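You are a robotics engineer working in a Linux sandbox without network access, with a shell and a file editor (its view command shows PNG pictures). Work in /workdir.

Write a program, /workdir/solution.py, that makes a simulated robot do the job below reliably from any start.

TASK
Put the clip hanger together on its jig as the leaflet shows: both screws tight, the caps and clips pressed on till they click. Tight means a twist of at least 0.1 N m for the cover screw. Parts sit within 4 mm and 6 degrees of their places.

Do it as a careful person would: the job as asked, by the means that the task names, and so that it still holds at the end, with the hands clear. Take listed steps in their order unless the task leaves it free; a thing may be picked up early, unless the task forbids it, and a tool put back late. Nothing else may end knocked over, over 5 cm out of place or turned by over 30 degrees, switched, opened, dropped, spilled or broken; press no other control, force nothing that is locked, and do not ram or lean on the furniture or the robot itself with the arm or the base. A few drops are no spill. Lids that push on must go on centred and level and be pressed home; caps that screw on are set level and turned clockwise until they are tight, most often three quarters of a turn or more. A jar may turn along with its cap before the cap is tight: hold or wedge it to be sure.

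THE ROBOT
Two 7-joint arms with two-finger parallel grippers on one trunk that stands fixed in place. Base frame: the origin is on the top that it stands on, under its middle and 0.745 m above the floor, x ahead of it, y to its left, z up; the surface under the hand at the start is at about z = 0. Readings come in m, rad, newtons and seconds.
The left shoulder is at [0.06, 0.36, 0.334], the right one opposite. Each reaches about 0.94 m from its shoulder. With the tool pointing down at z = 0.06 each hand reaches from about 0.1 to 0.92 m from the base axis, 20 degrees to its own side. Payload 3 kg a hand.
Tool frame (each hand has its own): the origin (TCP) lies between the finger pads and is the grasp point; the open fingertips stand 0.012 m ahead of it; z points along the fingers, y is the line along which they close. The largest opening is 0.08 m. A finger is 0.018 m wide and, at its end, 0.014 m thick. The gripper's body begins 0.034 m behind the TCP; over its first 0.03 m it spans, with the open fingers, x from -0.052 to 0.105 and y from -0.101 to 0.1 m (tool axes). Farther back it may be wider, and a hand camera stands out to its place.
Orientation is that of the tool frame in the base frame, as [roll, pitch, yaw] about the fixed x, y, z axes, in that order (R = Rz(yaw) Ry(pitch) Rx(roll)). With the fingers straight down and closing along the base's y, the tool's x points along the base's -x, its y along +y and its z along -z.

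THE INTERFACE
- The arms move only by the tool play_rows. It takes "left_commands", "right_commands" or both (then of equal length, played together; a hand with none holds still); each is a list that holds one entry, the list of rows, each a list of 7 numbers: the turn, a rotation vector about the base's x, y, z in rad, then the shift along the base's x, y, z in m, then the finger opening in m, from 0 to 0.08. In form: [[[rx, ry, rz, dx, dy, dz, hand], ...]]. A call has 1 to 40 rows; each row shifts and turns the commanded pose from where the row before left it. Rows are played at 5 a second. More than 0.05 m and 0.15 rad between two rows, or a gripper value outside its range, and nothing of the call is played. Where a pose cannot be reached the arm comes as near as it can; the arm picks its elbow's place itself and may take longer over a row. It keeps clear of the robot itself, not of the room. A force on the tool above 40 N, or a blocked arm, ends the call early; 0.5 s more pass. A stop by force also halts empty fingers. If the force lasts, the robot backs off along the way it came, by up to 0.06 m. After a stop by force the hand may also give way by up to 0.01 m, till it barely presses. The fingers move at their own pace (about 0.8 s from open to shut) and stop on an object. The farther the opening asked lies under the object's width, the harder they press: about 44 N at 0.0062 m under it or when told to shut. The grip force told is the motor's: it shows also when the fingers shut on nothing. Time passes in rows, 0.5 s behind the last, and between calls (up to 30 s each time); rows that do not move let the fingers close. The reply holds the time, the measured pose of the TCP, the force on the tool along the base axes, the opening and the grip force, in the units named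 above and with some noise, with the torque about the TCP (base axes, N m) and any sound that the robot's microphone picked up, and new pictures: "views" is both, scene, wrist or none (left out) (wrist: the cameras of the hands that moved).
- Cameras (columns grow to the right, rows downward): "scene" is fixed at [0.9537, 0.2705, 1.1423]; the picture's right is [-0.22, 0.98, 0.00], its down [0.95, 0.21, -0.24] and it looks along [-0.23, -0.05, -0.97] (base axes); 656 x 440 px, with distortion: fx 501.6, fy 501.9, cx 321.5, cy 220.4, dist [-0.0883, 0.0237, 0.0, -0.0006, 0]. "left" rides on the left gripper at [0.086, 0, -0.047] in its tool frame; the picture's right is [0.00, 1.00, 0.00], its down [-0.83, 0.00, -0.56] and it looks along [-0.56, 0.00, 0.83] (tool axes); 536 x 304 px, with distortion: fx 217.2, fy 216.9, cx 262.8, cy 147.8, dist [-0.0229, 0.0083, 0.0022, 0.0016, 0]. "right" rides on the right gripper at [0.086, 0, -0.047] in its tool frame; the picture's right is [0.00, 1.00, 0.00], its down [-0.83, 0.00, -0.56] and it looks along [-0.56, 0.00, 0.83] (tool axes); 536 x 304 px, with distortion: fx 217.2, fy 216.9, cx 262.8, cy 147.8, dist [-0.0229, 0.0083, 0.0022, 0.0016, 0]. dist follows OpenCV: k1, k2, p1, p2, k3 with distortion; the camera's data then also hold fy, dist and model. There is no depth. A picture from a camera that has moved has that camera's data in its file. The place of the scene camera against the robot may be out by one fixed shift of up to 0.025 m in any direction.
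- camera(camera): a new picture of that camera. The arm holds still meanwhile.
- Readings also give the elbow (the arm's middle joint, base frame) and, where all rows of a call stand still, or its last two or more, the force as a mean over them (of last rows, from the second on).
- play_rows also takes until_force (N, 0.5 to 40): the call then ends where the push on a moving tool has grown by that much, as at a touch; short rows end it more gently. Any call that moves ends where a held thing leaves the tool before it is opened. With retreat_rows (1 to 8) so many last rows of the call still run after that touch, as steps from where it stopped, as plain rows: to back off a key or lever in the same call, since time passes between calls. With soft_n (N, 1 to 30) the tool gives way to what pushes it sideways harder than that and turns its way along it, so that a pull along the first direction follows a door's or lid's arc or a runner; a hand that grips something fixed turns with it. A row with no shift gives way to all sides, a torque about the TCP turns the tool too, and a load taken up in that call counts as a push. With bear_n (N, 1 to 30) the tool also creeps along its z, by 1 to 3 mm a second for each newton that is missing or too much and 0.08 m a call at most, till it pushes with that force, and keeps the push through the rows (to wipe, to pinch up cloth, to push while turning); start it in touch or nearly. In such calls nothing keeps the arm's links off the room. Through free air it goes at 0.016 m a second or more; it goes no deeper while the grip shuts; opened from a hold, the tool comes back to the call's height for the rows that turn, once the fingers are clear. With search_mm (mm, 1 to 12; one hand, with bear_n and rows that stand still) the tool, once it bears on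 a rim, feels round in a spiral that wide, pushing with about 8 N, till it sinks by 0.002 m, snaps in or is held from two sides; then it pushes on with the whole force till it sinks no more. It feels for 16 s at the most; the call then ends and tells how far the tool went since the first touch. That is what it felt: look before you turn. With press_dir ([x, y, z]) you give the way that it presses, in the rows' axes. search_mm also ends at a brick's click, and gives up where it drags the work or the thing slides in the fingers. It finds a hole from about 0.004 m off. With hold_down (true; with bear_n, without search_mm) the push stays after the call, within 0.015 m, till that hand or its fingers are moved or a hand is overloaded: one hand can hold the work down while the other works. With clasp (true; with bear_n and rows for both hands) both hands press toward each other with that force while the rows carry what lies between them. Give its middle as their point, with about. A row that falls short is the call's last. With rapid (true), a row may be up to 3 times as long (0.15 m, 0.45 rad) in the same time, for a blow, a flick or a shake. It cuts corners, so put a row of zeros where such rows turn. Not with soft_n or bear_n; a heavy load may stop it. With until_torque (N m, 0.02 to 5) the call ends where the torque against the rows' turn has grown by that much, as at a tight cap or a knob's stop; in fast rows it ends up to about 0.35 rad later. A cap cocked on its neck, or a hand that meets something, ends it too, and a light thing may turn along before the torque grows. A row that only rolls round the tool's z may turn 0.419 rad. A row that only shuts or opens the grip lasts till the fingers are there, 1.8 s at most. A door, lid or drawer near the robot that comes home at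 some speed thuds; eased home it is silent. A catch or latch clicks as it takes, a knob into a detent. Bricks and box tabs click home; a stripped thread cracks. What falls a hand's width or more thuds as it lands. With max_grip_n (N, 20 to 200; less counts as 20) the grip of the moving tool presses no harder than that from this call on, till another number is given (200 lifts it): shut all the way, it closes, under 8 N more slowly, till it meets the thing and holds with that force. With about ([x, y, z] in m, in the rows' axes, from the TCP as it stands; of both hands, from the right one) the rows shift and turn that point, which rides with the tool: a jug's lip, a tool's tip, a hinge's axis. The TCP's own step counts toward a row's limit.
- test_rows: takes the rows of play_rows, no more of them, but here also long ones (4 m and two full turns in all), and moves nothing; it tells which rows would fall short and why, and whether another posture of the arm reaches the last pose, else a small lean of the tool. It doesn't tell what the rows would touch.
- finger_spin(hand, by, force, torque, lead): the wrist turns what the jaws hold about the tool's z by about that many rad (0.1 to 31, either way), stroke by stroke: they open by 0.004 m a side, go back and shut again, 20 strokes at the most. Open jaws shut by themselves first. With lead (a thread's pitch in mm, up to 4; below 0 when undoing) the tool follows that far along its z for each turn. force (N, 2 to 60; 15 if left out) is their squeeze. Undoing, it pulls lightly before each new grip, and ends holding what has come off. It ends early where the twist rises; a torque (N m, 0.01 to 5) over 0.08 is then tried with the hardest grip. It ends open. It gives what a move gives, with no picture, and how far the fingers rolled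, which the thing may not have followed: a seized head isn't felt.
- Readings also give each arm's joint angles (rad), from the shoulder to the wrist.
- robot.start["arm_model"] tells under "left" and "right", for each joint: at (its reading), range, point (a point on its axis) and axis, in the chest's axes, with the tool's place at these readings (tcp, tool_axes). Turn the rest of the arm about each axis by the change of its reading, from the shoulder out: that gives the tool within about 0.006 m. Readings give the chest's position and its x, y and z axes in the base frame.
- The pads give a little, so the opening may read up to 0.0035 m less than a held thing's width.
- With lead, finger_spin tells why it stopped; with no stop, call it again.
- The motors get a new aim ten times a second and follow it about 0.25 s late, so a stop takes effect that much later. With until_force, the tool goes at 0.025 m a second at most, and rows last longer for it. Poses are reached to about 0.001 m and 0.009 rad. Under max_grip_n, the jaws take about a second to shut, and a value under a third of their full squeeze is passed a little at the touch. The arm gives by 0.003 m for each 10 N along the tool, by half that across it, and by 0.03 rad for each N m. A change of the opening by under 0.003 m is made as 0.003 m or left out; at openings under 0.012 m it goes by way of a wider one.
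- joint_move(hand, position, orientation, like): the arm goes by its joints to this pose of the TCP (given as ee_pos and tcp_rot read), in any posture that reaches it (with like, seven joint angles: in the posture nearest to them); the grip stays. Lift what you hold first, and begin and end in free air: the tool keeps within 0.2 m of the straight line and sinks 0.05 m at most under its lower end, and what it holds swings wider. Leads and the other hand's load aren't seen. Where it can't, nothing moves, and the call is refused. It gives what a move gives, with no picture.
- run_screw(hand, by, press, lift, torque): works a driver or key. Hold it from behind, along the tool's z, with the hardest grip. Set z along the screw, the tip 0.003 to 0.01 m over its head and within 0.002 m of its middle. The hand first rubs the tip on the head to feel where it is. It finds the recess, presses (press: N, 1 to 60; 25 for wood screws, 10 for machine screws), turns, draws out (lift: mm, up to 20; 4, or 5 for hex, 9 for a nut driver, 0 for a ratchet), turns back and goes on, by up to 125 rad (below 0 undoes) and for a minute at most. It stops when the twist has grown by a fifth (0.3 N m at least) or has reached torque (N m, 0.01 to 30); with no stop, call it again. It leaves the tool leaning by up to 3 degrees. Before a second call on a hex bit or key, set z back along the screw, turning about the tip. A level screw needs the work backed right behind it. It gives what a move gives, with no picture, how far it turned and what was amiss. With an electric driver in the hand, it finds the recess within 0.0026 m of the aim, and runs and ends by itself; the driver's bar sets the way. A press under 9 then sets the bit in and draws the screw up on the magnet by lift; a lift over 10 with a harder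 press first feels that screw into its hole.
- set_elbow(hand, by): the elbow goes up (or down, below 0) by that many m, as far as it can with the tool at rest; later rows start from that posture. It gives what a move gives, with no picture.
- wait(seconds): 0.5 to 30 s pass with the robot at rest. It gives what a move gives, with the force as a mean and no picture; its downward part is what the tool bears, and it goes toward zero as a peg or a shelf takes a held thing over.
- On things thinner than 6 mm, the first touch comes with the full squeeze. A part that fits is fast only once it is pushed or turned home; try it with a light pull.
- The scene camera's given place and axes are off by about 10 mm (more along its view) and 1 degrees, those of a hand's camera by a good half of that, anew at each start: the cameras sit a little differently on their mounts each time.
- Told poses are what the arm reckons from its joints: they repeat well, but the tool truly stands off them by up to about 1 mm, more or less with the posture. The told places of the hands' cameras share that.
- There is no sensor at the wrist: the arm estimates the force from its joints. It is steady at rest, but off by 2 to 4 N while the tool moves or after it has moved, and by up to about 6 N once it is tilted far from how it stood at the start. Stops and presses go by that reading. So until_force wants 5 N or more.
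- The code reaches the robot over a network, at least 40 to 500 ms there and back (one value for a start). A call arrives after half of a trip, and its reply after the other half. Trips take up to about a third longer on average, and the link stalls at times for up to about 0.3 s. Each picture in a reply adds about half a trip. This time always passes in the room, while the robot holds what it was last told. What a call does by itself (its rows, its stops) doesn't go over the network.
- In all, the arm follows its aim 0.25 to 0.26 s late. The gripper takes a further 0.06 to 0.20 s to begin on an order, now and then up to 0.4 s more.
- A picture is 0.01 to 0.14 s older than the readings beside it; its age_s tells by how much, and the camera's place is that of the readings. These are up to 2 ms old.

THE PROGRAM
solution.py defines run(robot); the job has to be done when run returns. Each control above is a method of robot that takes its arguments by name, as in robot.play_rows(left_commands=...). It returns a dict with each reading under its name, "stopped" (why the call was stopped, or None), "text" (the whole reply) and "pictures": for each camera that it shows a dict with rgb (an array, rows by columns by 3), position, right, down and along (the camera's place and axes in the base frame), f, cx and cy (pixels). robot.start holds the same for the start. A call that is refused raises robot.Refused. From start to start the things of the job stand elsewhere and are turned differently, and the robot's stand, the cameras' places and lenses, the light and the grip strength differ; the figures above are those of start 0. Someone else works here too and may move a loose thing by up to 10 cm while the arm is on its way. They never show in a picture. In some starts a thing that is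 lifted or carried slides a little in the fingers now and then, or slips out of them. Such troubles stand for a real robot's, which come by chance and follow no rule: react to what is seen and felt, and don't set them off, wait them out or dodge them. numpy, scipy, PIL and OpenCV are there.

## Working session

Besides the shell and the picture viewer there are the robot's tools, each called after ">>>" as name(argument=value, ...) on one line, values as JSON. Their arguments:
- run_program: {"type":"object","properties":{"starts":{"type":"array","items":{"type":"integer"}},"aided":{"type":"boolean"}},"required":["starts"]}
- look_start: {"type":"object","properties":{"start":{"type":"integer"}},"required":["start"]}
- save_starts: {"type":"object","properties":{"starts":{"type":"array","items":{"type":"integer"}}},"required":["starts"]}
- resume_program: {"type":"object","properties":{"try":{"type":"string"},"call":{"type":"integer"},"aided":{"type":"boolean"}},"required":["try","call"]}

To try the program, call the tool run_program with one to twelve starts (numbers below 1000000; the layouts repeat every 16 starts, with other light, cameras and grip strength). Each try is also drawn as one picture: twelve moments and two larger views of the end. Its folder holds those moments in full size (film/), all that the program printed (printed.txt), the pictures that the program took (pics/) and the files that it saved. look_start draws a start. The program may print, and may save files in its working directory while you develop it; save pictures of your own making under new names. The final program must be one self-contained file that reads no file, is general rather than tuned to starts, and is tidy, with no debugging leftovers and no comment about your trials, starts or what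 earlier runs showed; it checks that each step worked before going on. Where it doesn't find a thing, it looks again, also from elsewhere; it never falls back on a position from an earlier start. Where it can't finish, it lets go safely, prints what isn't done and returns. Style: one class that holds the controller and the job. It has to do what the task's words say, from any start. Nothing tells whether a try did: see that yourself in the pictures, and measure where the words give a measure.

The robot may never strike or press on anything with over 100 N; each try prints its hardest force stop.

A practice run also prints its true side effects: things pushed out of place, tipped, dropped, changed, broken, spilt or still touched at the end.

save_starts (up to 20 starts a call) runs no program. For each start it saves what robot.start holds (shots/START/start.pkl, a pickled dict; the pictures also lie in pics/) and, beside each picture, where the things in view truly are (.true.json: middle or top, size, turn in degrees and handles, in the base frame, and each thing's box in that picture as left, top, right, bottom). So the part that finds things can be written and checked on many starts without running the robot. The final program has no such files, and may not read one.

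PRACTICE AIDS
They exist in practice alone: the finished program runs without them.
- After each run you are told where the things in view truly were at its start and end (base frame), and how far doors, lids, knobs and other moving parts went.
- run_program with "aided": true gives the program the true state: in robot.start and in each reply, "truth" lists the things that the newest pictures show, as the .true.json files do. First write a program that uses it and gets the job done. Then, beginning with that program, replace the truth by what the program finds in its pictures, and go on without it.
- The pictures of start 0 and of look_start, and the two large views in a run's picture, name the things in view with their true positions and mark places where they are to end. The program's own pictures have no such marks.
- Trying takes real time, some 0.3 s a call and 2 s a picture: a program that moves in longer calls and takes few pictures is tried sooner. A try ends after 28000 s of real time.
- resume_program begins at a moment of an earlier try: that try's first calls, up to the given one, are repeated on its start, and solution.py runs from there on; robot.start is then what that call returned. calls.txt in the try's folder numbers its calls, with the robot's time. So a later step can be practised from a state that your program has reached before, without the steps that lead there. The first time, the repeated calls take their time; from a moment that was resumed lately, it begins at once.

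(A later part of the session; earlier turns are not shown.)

```bash
cd /workdir && cat src/c_camera.py src/d_vision.py
```

```text
# ---------------------------------------------------------------- pictures

def project(view, points):
    """Pixels of points in the base frame; points behind the camera land far outside the picture."""
    local = (points - view.pose[:3, 3]) @ view.pose[:3, :3]
    depth = np.maximum(local[..., 2], 1.0)
    flat = local[..., :2] / depth[..., None]
    inner = flat / np.maximum(norm(flat, axis=-1, keepdims=True) / 1.5, 1)
    x, y = inner[..., 0], inner[..., 1]
    k1, k2, p1, p2, k3 = view.lens
    r = x * x + y * y
    scale = r * (k1 + r * (k2 + r * k3))
    bend = x * scale + 2 * p1 * x * y + p2 * (r + 2 * x * x), y * scale + p1 * (r + 2 * y * y) + 2 * p2 * x * y
    pixels = (flat + np.stack(bend, -1)) * view.matrix.diagonal()[:2] + view.matrix[:2, 2]
    return np.where(local[..., 2:] > 1.0, pixels, -1e4)


def shadow(view, prism):
    """The outline in the picture of that part of a convex body which lies in front of the camera."""
    depth = (prism - view.pose[:3, 3]) @ view.pose[:3, 2] - 5
    front, back = np.flatnonzero(depth > 0), np.flatnonzero(depth <= 0)
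    cuts = [prism[a] + (prism[b] - prism[a]) * depth[a] / (depth[a] - depth[b]) for a in front for b in back]
    if not len(front):
        return np.full((1, 1, 2), -999, np.int32)
    return cv2.convexHull(project(view, np.vstack([prism[front]] + cuts)).round().astype(np.int32))


def ground(view, pixels, z):
    """Where the rays through pixels meet the level plane at height z."""
    flat = cv2.undistortPoints(np.asarray(pixels, float).reshape(-1, 1, 2), view.matrix, view.lens)[:, 0]
    rays = np.c_[flat, np.ones(len(flat))] @ view.pose[:3, :3].T
    return view.pose[:3, 3] + rays * ((z - view.pose[2, 3]) / np.minimum(rays[:, 2:], -1e-3))


def sample(image, pixels, smooth=cv2.INTER_LINEAR):
    """The image's values at an array of pixels of any shape; zero outside the image."""
    pixels = np.asarray(pixels, np.float32)
    values = cv2.remap(image, pixels.reshape(-1, pixels.shape[-2], 2), None, smooth)
    return values.reshape(pixels.shape[:-1] + image.shape[2:])


def ramp(values, low, high):
    return np.clip((values - low) / (high - low), 0, 1)


RED = np.float32([1, 0, 0])
TINTS = {"bar": np.float32([2, -2, 0])}


def colours(rgb, cast):
    """Maps from 0 to 1 of the work's colours in a picture with this colour cast."""
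    rgb = cv2.GaussianBlur(rgb, (0, 0), 0.7) + 4
    warm = np.log(rgb[..., 0] / rgb[..., 1]) - cast[0]
    yellow = np.log(rgb[..., 1] / rgb[..., 2]) - cast[1]
    light = rgb.mean(2)
    warm = np.maximum(warm, 0.19 * ramp(rgb[..., 0], 240, 255) * ramp(yellow, 0.15, 0.3) - (rgb[..., 0] < 240))
    brass = ramp(yellow - 2 * warm + ramp(rgb[..., 1], 220, 245), 0.12, 0.26) * ramp(warm, -0.1, -0.04)
    brass *= ramp(yellow, 0.2, 0.35) * ramp(light, 25, 40)
    brown = ramp(1.2 * warm - yellow, -0.06, 0.03)
    wood = np.float32(ramp(warm, 0.04, 0.11) * ramp(yellow, 0.14, 0.26) * ramp(light, 25, 45) * (1 - brown))
    maps = {"green": ramp(-warm, 0.08, 0.16) * ramp(yellow, 0.03, 0.1) * ramp(light, 15, 25),
            "wood": wood * (1 - brass),
            "brass": brass,
            "wire": cv2.morphologyEx(wood, cv2.MORPH_TOPHAT, np.ones((7, 7))),
            "brown": brown * ramp(warm, 0.1, 0.22) * ramp(-warm, -0.8, -0.65),
            "red": ramp(warm - yellow, 0.3, 0.45) * ramp(light, 15, 25),
            "print": ramp(-warm, 0.0, 0.06) * ramp(yellow, 0.04, 0.1),
            "grey": ramp(-np.hypot(warm, yellow), -0.16, -0.08)}
    return {name: np.float32(image) for name, image in maps.items()}


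def cast_of(rgb):
    """The colour cast of a picture, from its greyest pixels."""
    rgb = cv2.blur(rgb, (3, 3)).reshape(-1, 3) + 4
    chroma = -np.diff(np.log(rgb[(rgb.mean(1) > 55) & (rgb.mean(1) < 200)]))
    cast = np.zeros(2)
    for reach in (0.22, 0.12, 0.06):
        cast = np.median(chroma[norm(chroma - cast, axis=1) < reach], axis=0)
    return cast


def masked(view, things, margin):
    """The view without the pixels that show these things, or lie within about margin mm of them."""
    clear = view.clear.copy()
    for thing in things:
        distance = norm(apply(thing.pose, thing.model.middle) - view.pose[:3, 3])
        grown = min(int(2 * margin * view.matrix[0, 0] / distance), 60)
        for prism in thing.model.prisms:
            hull = shadow(view, apply(thing.pose, prism))
            cv2.fillConvexPoly(clear, hull, 0)
            cv2.polylines(clear, [hull], True, 0, grown + 1)
    return SimpleNamespace(**{**vars(view), "clear": clear})


def plane(centre, reach, cell, z):
    """A square grid of points on the level plane at height z; x grows with the column and y with the row."""
    steps = np.arange(-reach, reach + cell, cell)
    return np.stack(np.broadcast_arrays(centre[0] + steps[None], centre[1] + steps[:, None], z), -1)


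def match(flat, template, grid, yaws):
    """Slides and turns a template over a map on a grid; returns the best score and its pose."""
    middle = (len(template) - 1) / 2
    trials = []
    for yaw in yaws:
        turned = cv2.warpAffine(template, cv2.getRotationMatrix2D((middle, middle), -yaw, 1), template.shape)
        _, score, _, (column, row) = cv2.minMaxLoc(cv2.filter2D(flat, -1, turned, borderType=cv2.BORDER_CONSTANT))
        trials.append((score, frame(*grid[row, column, :2], 0, yaw)))
    return best_of(trials)


def stencil(outlines, cell, band=6.0, slack=2.0):
    """A template that is positive inside the outlines and negative in a band around them; a perfect fit gives 1."""
    fine = cell / 3
    half = 3 * int((max(norm(outline, axis=1).max() for outline in outlines) + slack + band) / cell + 2) + 1
    inside = np.zeros((2 * half + 1,) * 2, np.uint8)
    for outline in outlines:
        cv2.fillPoly(inside, [np.round((np.array(outline) / fine + half) * 16).astype(np.int32)], 1, shift=4)
    away = ndimage.distance_transform_edt(1 - inside) * fine
    around = (away > slack) & (away <= slack + band)
    weights = np.float32(0.5 * inside / inside.sum() - 0.5 * around / around.sum())
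    return 9 * cv2.resize(weights, None, fx=1 / 3, fy=1 / 3, interpolation=cv2.INTER_AREA)


def evidence(view, kind):
    return np.minimum(sum(view.maps[colour] for colour in MODELS[kind].colours), 1)


def mosaic(views, images, grid):
    """The images laid out on the grid; where they overlap, the one that looks straight down counts most."""
    total, weights = 0, 1e-9
    for view, image in zip(views, images):
        pixels = project(view, grid)
        steepness = (view.pose[2, 3] / norm(grid - view.pose[:3, 3], axis=2)) ** 8
        weight = np.float32(steepness * (sample(view.clear, pixels) > 0.99))
        total, weights = total + weight * sample(image, pixels), weights + weight
    return np.float32(total / weights)


def gradient(image):
    return np.dstack([cv2.Scharr(np.float32(image), -1, *axis) / 32 for axis in ((1, 0), (0, 1))])


def slopes(rgb, clear):
    """The direction in which a picture gets darker, fading out where it is nearly even."""
    field = -gradient(cv2.GaussianBlur(np.log(rgb[..., 2] + rgb[..., 0] + 20), (0, 0), 0.9))
    return np.float32(field / np.hypot(norm(field, axis=2), 0.04)[..., None] * clear[..., None])


def spot_colour(views, kind, centre, reach, floor, cell, yaws=None):
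    """The likeliest pose of a part that lies at the height floor, by its colour, after its score."""
    part = MODELS[kind]
    images = [2 * evidence(view, kind) - 1 for view in views]
    grid = plane(centre, reach + part.size / 2, cell, floor)
    flat = np.minimum(*(mosaic(views, images, grid + (0, 0, z)) for z in part.levels))
    template = stencil([np.array(outline) - part.middle[:2] for outline in part.face], cell)
    if yaws is None:
        yaws = np.linspace(0, part.turn, int(part.turn * part.size / cell / 200) + 1, endpoint=False)
    score, pose = match(flat, template, grid, yaws)
    return score, pose @ shift(*-part.middle[:2], floor)


def spot_clip(view, centre, reach, floor):
    """The likeliest pose of a clip, by how much darker it gets all round its grey top, after its score."""
    part, cell = MODELS["clip"], 1.25
    grid = plane(centre, reach + part.size / 2, cell, floor + part.levels[1])
    pixels = project(view, grid)
    grey = cv2.dilate(sample(view.maps["grey"], pixels), np.ones((3, 3)))
    seen = cv2.erode(np.float32(sample(view.clear, pixels) > 0.99), np.ones((5, 5)))
    field = slopes(np.abs(sample(view.rgb, pixels)), seen * grey)
    outflow = gradient(field[..., 0])[..., 0] + gradient(field[..., 1])[..., 1]
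    outline = np.array(part.face[0]) - part.middle[:2]
    inside = np.maximum(stencil([outline], cell), 0)
    template = inside / inside.max() * cell / cv2.arcLength(np.float32(outline), True)
    score, pose = match(outflow, template, grid, range(0, 180, 5))
    return score, pose @ shift(*-part.middle[:2], floor)


def spot_screw(view, centre, reach, floor):
    """The likeliest place of a screw, as a small grey speck on a bright ground, after its score."""
    grid = plane(centre, reach + 20, 1.0, floor + 6)
    pixels = project(view, grid)
    seen = np.float32(sample(view.clear, pixels) > 0.99)
    rgb, grey = sample(view.rgb, pixels), cv2.dilate(sample(view.maps["grey"], pixels), np.ones((5, 5)))
    bright = max(np.percentile(view.rgb[..., 2], 75), 50)
    field = gradient(cv2.GaussianBlur(rgb[..., 2] / bright, (0, 0), 1.0))
    x, y = np.moveaxis(field, 2, 0) * cv2.erode(seen, np.ones((7, 7))) * grey
    a, b, c = (cv2.GaussianBlur(product, (0, 0), 4.0) for product in (x * x, x * y, y * y))
    strength = np.sqrt(np.maximum((a + c) / 2 - np.hypot((a - c) / 2, b), 0))
    lit = cv2.blur((rgb.max(2) > 0.45 * bright) * seen, (41, 41)) / np.maximum(cv2.blur(seen, (41, 41)), 0.1)
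    _, score, _, (column, row) = cv2.minMaxLoc(strength * ramp(lit, 0.45, 0.6))
    return 10 * score, shift(*grid[row, column, :2], floor) @ LYING


def silhouette(view, part, pose):
    """Edge samples, in the part's frame, along its outline as the camera sees it."""
    eye = apply(inv(pose), view.pose[:3, 3])
    hulls, samples = [], []
    for prism in part.prisms:
        pixels = np.float32(project(view, apply(pose, prism)))
        ring = cv2.convexHull(pixels, returnPoints=False).ravel()
        hulls.append(pixels[ring])
        for a, b in zip(ring, np.roll(ring, -1)):
            tangent = unit(prism[b] - prism[a])
            normal = unit(np.cross(tangent, prism[a] - eye))
            normal *= np.sign(normal @ (prism[a] - prism.mean(0)))
            count = min(round(norm(pixels[b] - pixels[a]) / 4 + 0.2), 40)
            samples += [[*(prism[a] + (k + 0.5) / count * (prism[b] - prism[a])), *normal, *tangent] for k in range(count)]
    samples = np.array(samples).reshape(-1, 9)
    beside = project(view, apply(pose, samples[:, :3] + 0.8 * samples[:, 3:6]))
    return samples[[all(cv2.pointPolygonTest(hull, tuple(pixel), False) < 0 for hull in hulls) for pixel in beside]]


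def traced(view, edges, pose):
    """The pixels of edge samples, with the directions along the edge and outward across it."""
    pixels, ahead, outside = (project(view, apply(pose, edges[:, :3] + step))
                              for step in (0, 0.2 * edges[:, 6:], 0.2 * edges[:, 3:6]))
    along = unit(ahead - pixels)
    across = along[:, ::-1] * [1, -1]
    return pixels, along, across * np.sign(((outside - pixels) * across).sum(1))[:, None]


def search(views, part, poses, reach, step):
    """Tries the poses at level shifts up to reach; returns how well the best one's edges show, and that pose."""
    offsets = plane((0, 0), reach, step, 0).reshape(-1, 3)
    fields = [slopes(view.rgb, view.clear) for view in views]
    trials = []
    for pose in poses:
        scores = 0
        for view, field in zip(views, fields):
            edges = silhouette(view, part, pose) if part.edges is None else part.edges
            if len(edges):
                pixels = project(view, apply(pose, edges[:, :3]) + offsets[:, None])
                scores = scores + (sample(field, pixels) * traced(view, edges, pose)[2]).sum(2).mean(1) / len(views)
        trials.append((np.max(scores), shift(*offsets[np.argmax(scores)]) @ pose))
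    return best_of(trials)


def find_edges(view, image, edges, pose, reach):
    """Seeks each edge sample, bright inside and dark outside, within reach pixels along its normal.

    Returns the pixels found, the normals in the picture, the contrast and whether the sample is in sight.
    """
    pixels, along, across = traced(view, edges, pose)
    steps = np.arange(-reach - 0.75, reach + 0.76, 0.25)
    line = pixels[:, None] + steps[:, None] * across[:, None]
    profile = sum(sample(image, line + side * along[:, None], cv2.INTER_CUBIC) for side in (-0.7, 0, 0.7)) / 3
    fall = profile[:, :-4] - profile[:, 4:]
    peaks = np.where((fall[:, 1:-1] >= fall[:, :-2]) & (fall[:, 1:-1] >= fall[:, 2:]), fall[:, 1:-1], 0)
    index = (peaks * (1 - 0.4 * (steps[3:-3] / reach) ** 2)).argmax(1)
    rows = np.arange(len(edges))
    before, top, after = (fall[rows, index + k] for k in range(3))
    offset = steps[3:-3][index] + np.clip(0.125 * (before - after) / np.minimum(before - 2 * top + after, -1e-6),
                                          -0.25, 0.25)
    seen = sample(view.clear, line).min(1) > 0.99
    return pixels + offset[:, None] * across, across, peaks[rows, index] * seen, seen


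def misfit(view, edges, pose, found):
    """How many pixels each edge that was found lies from where the pose puts it."""
    pixels, across, contrast, _ = found
    return ((project(view, apply(pose, edges[:, :3])) - pixels) * across).sum(1)[contrast > 4]


def fit(layers, pose, spread, reaches):
    """Refines a pose by edges; layers holds triples of a view, an image of it and the edge samples to seek there.

    spread tells how far each of the pose's six numbers may be off, along the thing's own axes.
    Returns the pose and the share of the edges in sight that agree with it.
    """
    spread = np.array(spread, float)
    x = np.zeros(6)
    for reach in reaches:
        found = [find_edges(view, image, edges, pose @ nudge(np.eye(4), x), reach) for view, image, edges in layers]

        def residuals(x):
            trial = pose @ nudge(np.eye(4), x)
            return np.concatenate([misfit(view, edges, trial, each) for (view, _, edges), each in zip(layers, found)]
                                  + [x / spread])

        x = least_squares(residuals, x, loss="cauchy", f_scale=0.25 * max(reach, 2), x_scale=spread, max_nfev=10).x
    errors = np.abs(residuals(x)[:-6])
    return pose @ nudge(np.eye(4), x), (errors < 1.0).sum() / max(sum(seen.sum() for *_, seen in found), 8)


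def calibrate(views, guesses, leeway):
    """Fits the camera's error on its mount and the jig's place to pictures of the jig's blocks."""
    edges = MODELS["jig"].edges
    spread = np.r_[6, 6, 6, 1, 1, 1, leeway, leeway, leeway / 4]
    found = []
    for view, guess in zip(views, guesses):
        own, _ = fit([(view, view.rgb @ RED, edges)], guess, (30, 30, 10, 3, 3, 5), (5, 3, 2, 1.5))
        found.append(find_edges(view, view.rgb @ RED, edges, own, 1.5))

    def jig_at(x):
        return guesses[0] @ frame(x[6], x[7], 0, x[8])

    def residuals(x):
        for view in views:
            view.pose = view.told @ nudge(np.eye(4), x[:6])
        return np.concatenate([misfit(view, edges, jig_at(x), each) for view, each in zip(views, found)]
                              + [0.5 * x / spread])

    x = np.zeros(9)
    for loss in ("linear", "soft_l1"):
        x = least_squares(residuals, x, loss=loss, f_scale=0.3, x_scale=spread).x
    return nudge(np.eye(4), x[:6]), jig_at(x), np.median(np.abs(residuals(x)))


def find_leaflet(views, jig):
    """Finds the leaflet on its stand, somewhere behind the jig, by the green panels on its paper."""
    spots = np.array([(u, v) for u in range(-203, 204, 14) for v in range(4, 270, 12)], float)
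    inside = np.any([[cv2.pointPolygonTest(np.float32(panel), tuple(spot), False) > 0 for spot in spots]
                     for panel in PANELS], axis=0)
    weights = np.where(inside, 1 / inside.sum(), -1 / (~inside).sum())
    face = np.c_[spots[:, 0], spots[:, 1] * 0.5, 6 + spots[:, 1] * 0.866]
    maps = [cv2.GaussianBlur(view.maps["print"] * view.clear, (0, 0), 1.5) for view in views]
    best = jig @ shift(0, 270)
    for reach, step, turn in ((360, 12, 6), (18, 4, 1.5), (6, 2, 0.5)):
        steps = np.arange(-reach, reach + 1, step)
        offsets = np.array([(x, y, 0) for x in steps for y in steps if abs(y) < 200], float)
        trials = []
        for yaw in turn * np.arange(-6, 7):
            points = apply(best, offsets[:, None] + apply(spin(z=yaw), face))
            scores = sum(sample(image, project(view, points)) @ weights for view, image in zip(views, maps))
            trials.append((scores.max(), best @ frame(*offsets[scores.argmax()], yaw)))
        score, best = best_of(trials)
    return score, best


def spot(views, kind, centre, reach, floor):
    """The likeliest pose of a part within reach of the centre, after its score."""
    if MODELS[kind].colours:
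        cell = np.clip(reach / 200, 1.0, 3.0) if MODELS[kind].size < 200 else 2.0 + (reach > 200)
        return spot_colour(views, kind, centre, reach, floor, cell)
    finder = spot_clip if kind == "clip" else spot_screw
    return best_of([finder(view, *((centre, reach) if reach < 330 else (view.pose[:2, 3], 330)), floor)
                    for view in views])


def refine(views, kind, pose, spread):
    """A part's exact pose from a rough one, and the share of its edges that agree with it."""
    part = MODELS[kind]
    share = 0
    if part.colours:
        images = [100 * cv2.GaussianBlur(evidence(view, kind), (0, 0), 0.8) for view in views]
        for reaches in ((9, 6), (4, 2)):
            pose, share = fit([(view, image, silhouette(view, part, pose)) for view, image in zip(views, images)],
                              pose, spread, reaches)
    if part.edges is not None:
        pose, share = fit([(view, view.rgb @ TINTS.get(kind, RED), part.edges) for view in views], pose, spread,
                          (4, 2.5, 1.5))
    return pose, share


def patch(view, pose, points):
    """The picture's brightness at points in a thing's frame, and whether nearly all of them are in sight."""
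    pixels = project(view, apply(pose, points))
    return sample(view.rgb, pixels, cv2.INTER_CUBIC).mean(-1).clip(0) + 5, sample(view.clear, pixels).mean() > 0.9


def darkness(views, pose):
    """How dark a brass plate is where the cover has its outer holes and the yoke has pins, from 0 to 1."""
    trials = [(-np.inf, 0)]
    for view in views:
        patches = [patch(view, pose, plane((x, 0), 7, 0.5, 4)) for x in (-46, 46)]
        if all(seen for _, seen in patches):
            trials.append((-norm(view.pose[:3, 3] - pose[:3, 3]),
                           1 - np.mean([np.percentile(light, 3) / np.median(light) for light, _ in patches])))
    return best_of(trials)[1]


def jaw_sign(view, pose):
    """Above zero if a clip has its jaw where its pose puts it, below zero if at the other end.

    The jaw's half is the shorter one, and from the side it shows a dark band over a bright line.
    """
    eye = apply(inv(pose), view.pose[:3, 3])
    rises = []
    for low in (-37, -5):
        light, seen = patch(view, pose, np.array([[(np.sign(eye[0]) * 12, low + y, z) for y in range(23)]
                                                  for z in np.arange(12, 0, -0.5)]))
        profile = np.log(np.median(light, axis=1))
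        rises.append((profile - np.minimum.accumulate(profile)).max() if seen else np.nan)
    offsets = np.linspace(-3, 3, 61)
    light, seen = patch(view, pose, np.array([[(x, y - 10, 14) for x in range(-8, 9)] for y in offsets]))
    groove = offsets[ndimage.gaussian_filter1d(light.mean(1), 4).argmin()] * seen
    aside = abs(eye[0]) > 12 + eye[2] / 5
    return aside * np.nan_to_num(rises[0] - rises[1]) - 0.5 * groove * (abs(groove) < 2.5)
```

```bash
cd /workdir && cat src/e_robot.py src/f_plan.py src/g_survey.py
```

```text
class Assembler:
    """The controller and the job.

    A hand's pose is that of its upright frame: the origin is the grasp point, z points back along the fingers,
    y is the closing line and the camera is on the side of -x.
    """

    def __init__(self, robot):
        self.robot = robot
        self.reply = robot.start
        self.arms = robot.start["arm_model"]
        self.chest = 1000 * np.array(robot.start["chest position"])
        self.aim = {hand: self.hand(hand) for hand in HANDS}
        self.opening = dict.fromkeys(HANDS, WIDE)
        self.mount = {camera: np.eye(4) for camera in HANDS + ("scene",)}
        self.cast = {camera: cast_of(picture["rgb"].astype(np.float32))
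                     for camera, picture in robot.start["pictures"].items()}
        self.held = dict.fromkeys(HANDS)
        self.things = [self.thing("base", shift(*self.shoulder(hand)[:2])) for hand in HANDS]
        self.ceiling = 275.0
        self.jig = None

    # ------------------------------------------------------------ readings

    def call(self, control, **arguments):
        self.reply = getattr(self.robot, control)(**arguments)
        return self.reply

    def hand(self, hand):
        pose = shift(*1000 * np.array(self.reply[hand + "_ee_pos"]))
        pose[:3, :3] = Rotation.from_euler("xyz", self.reply[hand + "_tcp_rot"]).as_matrix()
        return pose @ DOWN

    def width(self, hand):
        return 1000 * self.reply[hand + "_gripper_width"]

    def view(self, camera, picture):
        told = shift(*1000 * np.array(picture["position"]))
        told[:3, :3] = Rotation.from_matrix(np.c_[picture["right"], picture["down"], picture["along"]]).as_matrix()
        view = SimpleNamespace(
            camera=camera, rgb=picture["rgb"].astype(np.float32), told=told, pose=told @ self.mount[camera],
            matrix=np.array([[picture["f"], 0, picture["cx"]], [0, picture.get("fy", picture["f"]), picture["cy"]],
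                             [0, 0, 1]]),
            lens=np.array(picture.get("dist", np.zeros(5)), float), cast=self.cast[camera],
            clear=np.pad(np.ones(np.array(picture["rgb"].shape[:2]) - 4, np.float32), 2))
        view.maps = colours(view.rgb, view.cast)
        if camera in HANDS:
            view.hand, view.width = self.hand(camera), self.width(camera)
            self.mask_fingers(view, 0.5 if self.mount[camera][:3, 3].any() else 7.0)
        return view

    @staticmethod
    def mask_fingers(view, margin):
        half = view.width / 2
        for side in (-1, 1):
            for levels in (((-TIP, 0, 14.5, 9), (9, 0, 15.5, 9.5)), ((9, 6, 15.5, 9.5), (34, 14, 30, 11))):
                corners = [(sx * (depth + margin), side * (half + y), z - margin)
                           for z, inner, outer, depth in levels for y in (inner - margin, outer + margin)
                           for sx in (-1, 1)]
                cv2.fillConvexPoly(view.clear, shadow(view, apply(view.hand, corners)), 0)

    def snap(self, hand):
        """A picture from the hand's camera, with the arm at rest."""
        self.play(hand, [self.aim[hand]] * 2, views="wrist")
        return self.view(hand, self.reply["pictures"][hand])

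    # ------------------------------------------------------------ the arms

    def shoulder(self, hand):
        return self.chest + 1000 * np.array(self.arms[hand]["point"][0])

    def bearing(self, hand, pose):
        """The direction from the shoulder to the pose."""
        x, y, _ = pose[:3, 3] - self.shoulder(hand)
        return np.degrees(np.arctan2(y, x))

    def twist(self, hand, pose):
        """The hand's yaw, counted the way round that its wrist can go."""
        middle = self.bearing(hand, pose) + (-45 if hand == "left" else 45)
        return middle + wrap(yaw_of(pose) - middle)

    def links(self, hand, angles):
        """The hand's pose and the joints' points and axes at these joint angles."""
        arm = self.arms[hand]
        pose, points, axes = shift(*self.chest), [], []
        for point, axis, angle in zip(1000 * np.array(arm["point"]), unit(np.array(arm["axis"])), angles - arm["at"]):
            points.append(apply(pose, point))
            axes.append(pose[:3, :3] @ axis)
            joint = spin(*np.degrees(angle) * axis)
            joint[:3, 3] = point - joint[:3, :3] @ point
            pose = pose @ joint
        tool = shift(*1000 * np.array(arm["tcp"]))
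        tool[:3, :3] = np.array(arm["tool_axes"]).T
        return pose @ tool @ DOWN, np.array(points), np.array(axes)

    def posture(self, hand, pose):
        """The joints' points with the elbow up and the hand at the pose, or None if that is hard on the arm."""
        sign = self.arms[hand]["axis"][0][2]
        bearing = self.bearing(hand, pose)
        angles = np.array([np.radians(sign * bearing), 0.7, 0, 1.8, 0, 0.8,
                           np.radians(sign * (bearing - self.twist(hand, pose)))])
        free = [0, 1, 3, 4, 5, 6]
        for _ in range(16):
            now, points, axes = self.links(hand, angles)
            turn = cv2.Rodrigues(pose[:3, :3] @ now[:3, :3].T)[0].ravel()
            error = np.r_[(pose[:3, 3] - now[:3, 3]) / 300, turn]
            if norm(error) < 0.002:
                low, high = np.array(self.arms[hand]["range"]).T
                easy = angles[3] > 0.62 and abs(angles[4]) < 1.3
                return points if easy and np.all((angles > low + 0.15) & (angles < high - 0.15)) else None
            jacobian = np.c_[np.cross(axes, now[:3, 3] - points) / 300, axes].T[:, free]
            step = jacobian.T @ np.linalg.solve(jacobian @ jacobian.T + 1e-4 * np.eye(6), error)
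            angles[free] += step * min(1, 0.5 / np.abs(step).max())
        return None

    def line(self, hand, start, end, stride=25.0):
        """Poses from start to end, a row apart, turning the way round that the wrist can go."""
        ends = np.array([np.r_[pose[:3, 3], turn_of(pose @ spin(z=-yaw_of(pose)))[:2], self.twist(hand, pose)]
                         for pose in (start, end)])
        span = ends[1] - ends[0]
        count = int(max(norm(span[:3]) / stride, (norm(span[3:5]) + abs(span[5])) / 8)) + 1
        return [shift(x, y, z) @ spin(a, b) @ spin(z=yaw)
                for x, y, z, a, b, yaw in np.linspace(*ends, count + 1)[1:]]

    def play(self, hand, poses, opening=None, **options):
        """Runs the hand through the poses; returns why it was stopped, or None."""
        if opening is not None:
            self.opening[hand] = float(np.clip(opening, 0, WIDE))
        for first in range(0, len(poses), 40):
            track = [self.aim[hand]] + poses[first:first + 40]
            steps = [gap(a, b) for a, b in zip(track, track[1:])]
            rows = [[*map(float, np.radians(step[3:])), *map(float, step[:3] / 1000), self.opening[hand] / 1000]
                    for step in steps]
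            reply = self.call("play_rows", **{hand + "_commands": [rows]}, **options)
            short = any(key.startswith(hand + " hand out of reach") for key in reply)
            astray = np.abs(gap(track[-1], self.hand(hand))).max() > 1.8
            self.aim[hand] = self.hand(hand) if reply["stopped"] or astray else track[-1]
            if reply["stopped"] or short:
                return reply["stopped"] or "out of reach"
        return None

    def move(self, hand, pose, stride=25.0, **options):
        return self.play(hand, self.line(hand, self.aim[hand], pose, stride), **options)

    def raise_elbow(self, hand):
        if abs(self.reply[hand + "_joint angles"][2]) > 0.3:
            self.call("set_elbow", hand=hand, by=0.3)

    # ------------------------------------------------------------ keeping clear

    @staticmethod
    def thing(kind, pose):
        return SimpleNamespace(kind=kind, pose=pose, model=MODELS[kind], fitted=False)

    @staticmethod
    def heights(things):
        """A map of how high the things stand, one mm to a cell."""
        prisms = [apply(thing.pose, prism) for thing in things for prism in thing.model.prisms]
        heights = np.zeros((2000, 1400), np.float32)
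        for prism in sorted(prisms, key=lambda prism: prism[:, 2].max()):
            hull = cv2.convexHull(np.int32(16 * (prism[:, :2] - CORNER)))
            cv2.fillConvexPoly(heights, hull, prism[:, 2].max(), shift=4)
        return heights

    def lying(self, without=None):
        """The known things that are in no hand."""
        apart = [held.thing for held in self.held.values() if held] + [without]
        return [thing for thing in self.things if not any(thing is other for other in apart)]

    def relief(self, without=None):
        """The height of all that lies about: as it is, and widened by 2, 7 and 12 mm."""
        heights = np.maximum(self.heights(self.lying(without)), self.ceiling)
        return {margin: cv2.dilate(heights, np.ones((2 * margin + 1,) * 2)) for margin in (0, 2, 7, 12)}

    @staticmethod
    def height_at(heights, points):
        column, row = np.clip(np.round(points[..., :2] - CORNER).astype(int), 0, (1399, 1999)).T
        return heights[row, column].T

    def depth(self, heights, points, floor=0.0):
        """How far the deepest of the points lies in the relief; below zero, how far it is above it."""
        return (np.maximum(self.height_at(heights, points), floor) - points[:, 2]).max()

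    @staticmethod
    def fingers(opening):
        return np.array([(x, side * (opening / 2 + y), z) for side in (-1, 1) for x in np.linspace(-9, 9, 5)
                         for y, z in ((0, -TIP), (5, -TIP), (10, -TIP), (14, -TIP), (16, 9), (22, 17), (28, 25))])

    def bulk(self, hand, pose):
        """Points on the gripper's body, the wrist and the forearm, or None if the pose is out of easy reach."""
        joints = self.posture(hand, pose)
        if joints is None:
            return None
        centres = [joints[4] + share * (joints[3] - joints[4]) for share in (0, 0.25, 0.5)]
        centres.append(apply(pose, (0, 0, 207)))
        return np.vstack([apply(pose, BODY)] + [centre + radius * BALL
                                                for centre, radius in zip(centres, (75, 70, 60, 55))])

    def is_clear(self, hand, pose, relief, margin=4.0):
        bulk = self.bulk(hand, pose)
        return bulk is not None and self.depth(relief[7], bulk) < -margin

    def way(self, hand, stops, relief):
        """The poses of the lowest clear way through the stops, and its cost."""
        poses = stops[:1] + [pose for a, b in zip(stops, stops[1:]) for pose in self.line(hand, a, b)]
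        held = self.held[hand]
        low = self.fingers(self.opening[hand])
        if held:
            low = np.vstack([low, apply(held.pose, held.thing.model.skin)])
        floor = 0 if len(poses) < 5 else 20 if held else 45
        heights, cost = [], len(poses)
        for pose in poses:
            bulk = self.bulk(hand, pose)
            if bulk is None:
                bulk, cost = apply(pose, BODY), cost + 50
            lift = max(self.depth(relief[12], apply(pose, low), floor) + 8, self.depth(relief[12], bulk) + 8, 0)
            heights.append(pose[2, 3] + lift)
            cost += lift / (20 if held else 100)
        raised = [shift(z=min(height, 400) - pose[2, 3]) @ pose
                  for pose, height in zip(poses, ndimage.maximum_filter1d(heights, 3))]
        corners = stops[:1] + raised + stops[-1:]
        return cost, [pose for a, b in zip(corners, corners[1:]) for pose in self.line(hand, a, b, 40)]

    def travel(self, hand, goal, opening=None, **options):
        """Takes the hand to the goal, over or round everything known; returns why it was stopped, or None."""
        self.raise_elbow(hand)
        if opening is not None:
            self.opening[hand] = opening
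        start, relief = self.aim[hand], self.relief()
        cost, poses = self.way(hand, [start, goal], relief)
        direct = self.line(hand, start, goal)
        if cost > 2 * len(direct) + 15:
            for radius in (120, 240):
                for x, y in arc(0, 0, radius, range(0, 360, 60)):
                    other = self.way(hand, [start, shift(x, y) @ direct[len(direct) // 2], goal], relief)
                    cost, poses = min((cost, poses), other, key=lambda way: way[0])
        return self.play(hand, poses, **options)

    def viewpoint(self, hand, point, distance, yaw, pitch=20.0):
        """A clear pose from which the hand's camera looks at the point, as near to the wish as can be."""
        relief = self.relief()
        changes = sorted((abs(turn) / 45 + abs(tip) / 12 + farther / 30, turn, tip, farther)
                         for turn in range(-180, 180, 30) for tip in range(-50, 21, 10) for farther in range(0, 241, 30))
        for _, turn, tip, farther in changes:
            pose = shift(*point) @ spin(z=yaw + turn) @ spin(y=pitch + tip) @ shift(*-LENS - SIGHT * (distance + farther))
            if self.depth(relief[12], apply(pose, self.fingers(self.opening[hand])), 15) < -8:
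                if self.is_clear(hand, pose, relief, 10):
                    return pose
        return None

    # ------------------------------------------------------------ finding things

    def park(self, hand):
        if norm(gap(self.aim[hand], PARKS[hand])[:3]) > 30:
            self.travel(hand, PARKS[hand])

    def look(self, hand, point, distance, yaw, pitch=20.0):
        """A list with the hand's view of the point; it is empty if the point can't be looked at."""
        self.park(HANDS[1 - HANDS.index(hand)])
        pose = self.viewpoint(hand, point, distance, yaw, pitch)
        if pose is None:
            return []
        self.travel(hand, pose)
        return [self.snap(hand)]

    def look_on_jig(self, hand, x, y, distance, yaw=0.0, pitch=20.0, z=PLATE_TOP):
        return self.look(hand, apply(self.jig.pose, (x, y, z)), distance, yaw_of(self.jig.pose) - 90 + yaw, pitch)

    @staticmethod
    def spot_jig(view, rough, turns=(0,)):
        yaws = [yaw_of(rough) + turn + change for turn in turns for change in range(-4, 5, 2)]
        return spot_colour([view], "jig", rough[:2, 3], 40, 0, 1.5, yaws)

    def find_jig(self):
        """Finds the jig by its green plate, and which way it faces by its blocks; returns the views taken."""
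        _, plate = best_of([spot_colour([self.view(camera, picture)], "plate", (550, 0), 600, 0, 3.0)
                            for camera, picture in self.reply["pictures"].items()])
        for x, y in [plate[:2, 3]] + [(x, y) for y in (100, 400, -150) for x in (650, 400)]:
            for view in self.look("left", (x, y, 0), 370, 0, 25):
                _, plate = spot_colour([view], "plate", (x, y), 300, 0, 3.0)
                score, pose = self.spot_jig(view, plate, (0, 180))
                if score > 0.4:
                    self.jig = self.thing("jig", pose)
                    self.things.append(self.jig)
                    return [view]
        raise RuntimeError("the jig was not found")

    def note_tall_things(self, views):
        """Notes where the leaflet and the screwdriver stand, so that the hands can go low."""
        self.things = [thing for thing in self.things if thing.kind not in ("leaflet", "screwdriver")]
        for view in views:
            view.pose = view.told @ self.mount[view.camera]
        score, pose = find_leaflet([masked(view, [self.jig], 15) for view in views], self.jig.pose)
        if score > 0.1:
            self.things.append(self.thing("leaflet", pose))
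        score, pose = best_of([spot([view], "screwdriver", view.pose[:2, 3], 450, 0) for view in views])
        if score > 0.33:
            self.things.append(self.thing("screwdriver", pose))
        self.ceiling = 0.0

    def calibrate(self, hand):
        """Measures how the hand's camera sits on its mount, from pictures of the jig."""
        if hand == "left":
            plan = [(0, 0, 230, 0, 30), (110, -20, 150, 0, 20), (-110, -20, 150, 0, 20), (-60, 0, 170, -80, 30),
                    (0, 0, 170, -170, 5), (60, 0, 170, 80, 0), (0, 0, 120, -10, 0)]
        else:
            plan = [(-70, 0, 230, 0, 10), (-130, -20, 150, 0, 10), (20, 0, 150, 0, 10), (-70, 0, 170, -60, 0),
                    (-70, 0, 170, 100, 25), (-70, 0, 170, 190, 25), (-50, 0, 130, 40, 0)]
        for turn in (0, 20, -20):
            views = [view for x, y, distance, yaw, pitch in plan
                     for view in self.look_on_jig(hand, x, y, distance, yaw + turn, pitch)]
            guesses = [self.spot_jig(view, self.jig.pose)[1] for view in views]
            mount, pose, error = calibrate(views, guesses, 20)
            if error < 0.6:
                self.mount[hand] = mount
                return pose
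        raise RuntimeError(f"the {hand} camera could not be calibrated")

    def prepare(self):
        """Finds the jig, calibrates the cameras and finds all that lies round the jig."""
        views = self.find_jig()
        for hand, side in zip(HANDS, (1, -1)):
            views += self.look_on_jig(hand, side * 420, 100, 370, 0, 25)
            views += self.look_on_jig(hand, side * 120, 250, 350, 180, 10, z=80)
        self.note_tall_things(views)
        self.calibrate("right")
        self.jig.pose = self.calibrate("left")
        self.note_tall_things(views)
        self.survey()

    def hide_others(self, view, kind, thing=None):
        """The view without the known things that could be taken for a part of this kind."""
        grounds = [] if "wood" in MODELS[kind].colours else ["board"]
        others = [other for other in self.things if other is not thing and other.kind not in grounds + ["jig"]]
        if kind in ("board", "left arm", "right arm"):
            return masked(masked(view, others, 2), [SimpleNamespace(pose=self.jig.pose, model=MODELS["blocks"])], 2)
        if kind in ("screw", "clip"):
            return masked(masked(view, others, 6), [SimpleNamespace(pose=self.jig.pose, model=MODELS["blocks"])], 3)
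        return masked(view, others, 2)

    def floors(self, kind, pose):
        """The heights on which a part may lie there: those of the table, the board or the jig's plate."""
        grounds = [thing for thing in self.things if thing.kind in ("jig", "board")]
        heights = self.height_at(self.heights(grounds), apply(pose, MODELS[kind].skin))
        floors = {0.0 if height < 4 else 8.0 if height < 10 or height > 16.9 and height < 19 else PLATE_TOP
                  for height in heights}
        return sorted(floors | {18.0} if 8 in floors and kind in ("cover", "yoke") else floors)

    def seek(self, views, kind, centre, reach, thing=None):
        """The rough pose of the thing, or of another part of its kind than those known, or None."""
        views = [self.hide_others(view, kind, thing) for view in views]
        if not views:
            return None
        score, pose = spot(views, kind, centre, reach, 0 if thing is None else min(thing.pose[2, 3], 18))
        if kind != "board":
            middle = apply(pose, MODELS[kind].middle)
            score, pose = best_of([spot(views, kind, middle, 15, floor) for floor in self.floors(kind, pose)])
        return pose if score > SURE.get(kind, 0.52) else None

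    def note_board(self, views):
        pose = self.seek(views, "board", self.jig.pose[:2, 3], 620)
        if pose is not None:
            views = [view for view in views if norm(view.pose[:2, 3] - pose[:2, 3]) < 260]
            poses = [pose @ spin(z=turn + change) for turn in (0, 180) for change in (-1.5, 0, 1.5)]
            _, pose = search(views, MODELS["board"], poses, 6, 1.0)
            self.things.append(self.thing("board", refine(views, "board", pose, LEVEL)[0]))

    def note_parts(self, views):
        for index, kind in enumerate(PARTS):
            if sum(thing.kind == kind for thing in self.things) > PARTS[:index].count(kind):
                continue
            pose = self.seek(views, kind, self.jig.pose[:2, 3], 620)
            if pose is not None:
                self.things.append(self.thing(kind, pose))
        plates = sorted((thing for thing in self.things if thing.kind in ("cover", "yoke") and not thing.fitted),
                        key=lambda thing: darkness(views, thing.pose))
        if len(plates) == 2:
            for thing, kind in zip(plates, ("yoke", "cover")):
                thing.kind, thing.model = kind, MODELS[kind]

    def survey(self):
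        """Looks the table over, from other sides if need be, till every loose part is found."""
        for shifted, yaw in ((0, 0), (70, 50), (-70, -50)):
            views = [view for hand, side in zip(HANDS, (1, -1))
                     for x, y in ((140, -140), (140, 70), (140, 280), (430, 280), (430, 70), (430, -140))
                     for view in self.look_on_jig(hand, side * x + shifted, y + shifted / 2, 270, yaw, z=0)]
            self.things = [thing for thing in self.things if thing.fitted or thing.kind not in PARTS + ["board"]]
            self.note_board(views)
            self.note_parts(views)
            if sum(thing.kind in PARTS for thing in self.things) == len(PARTS):
                return
```

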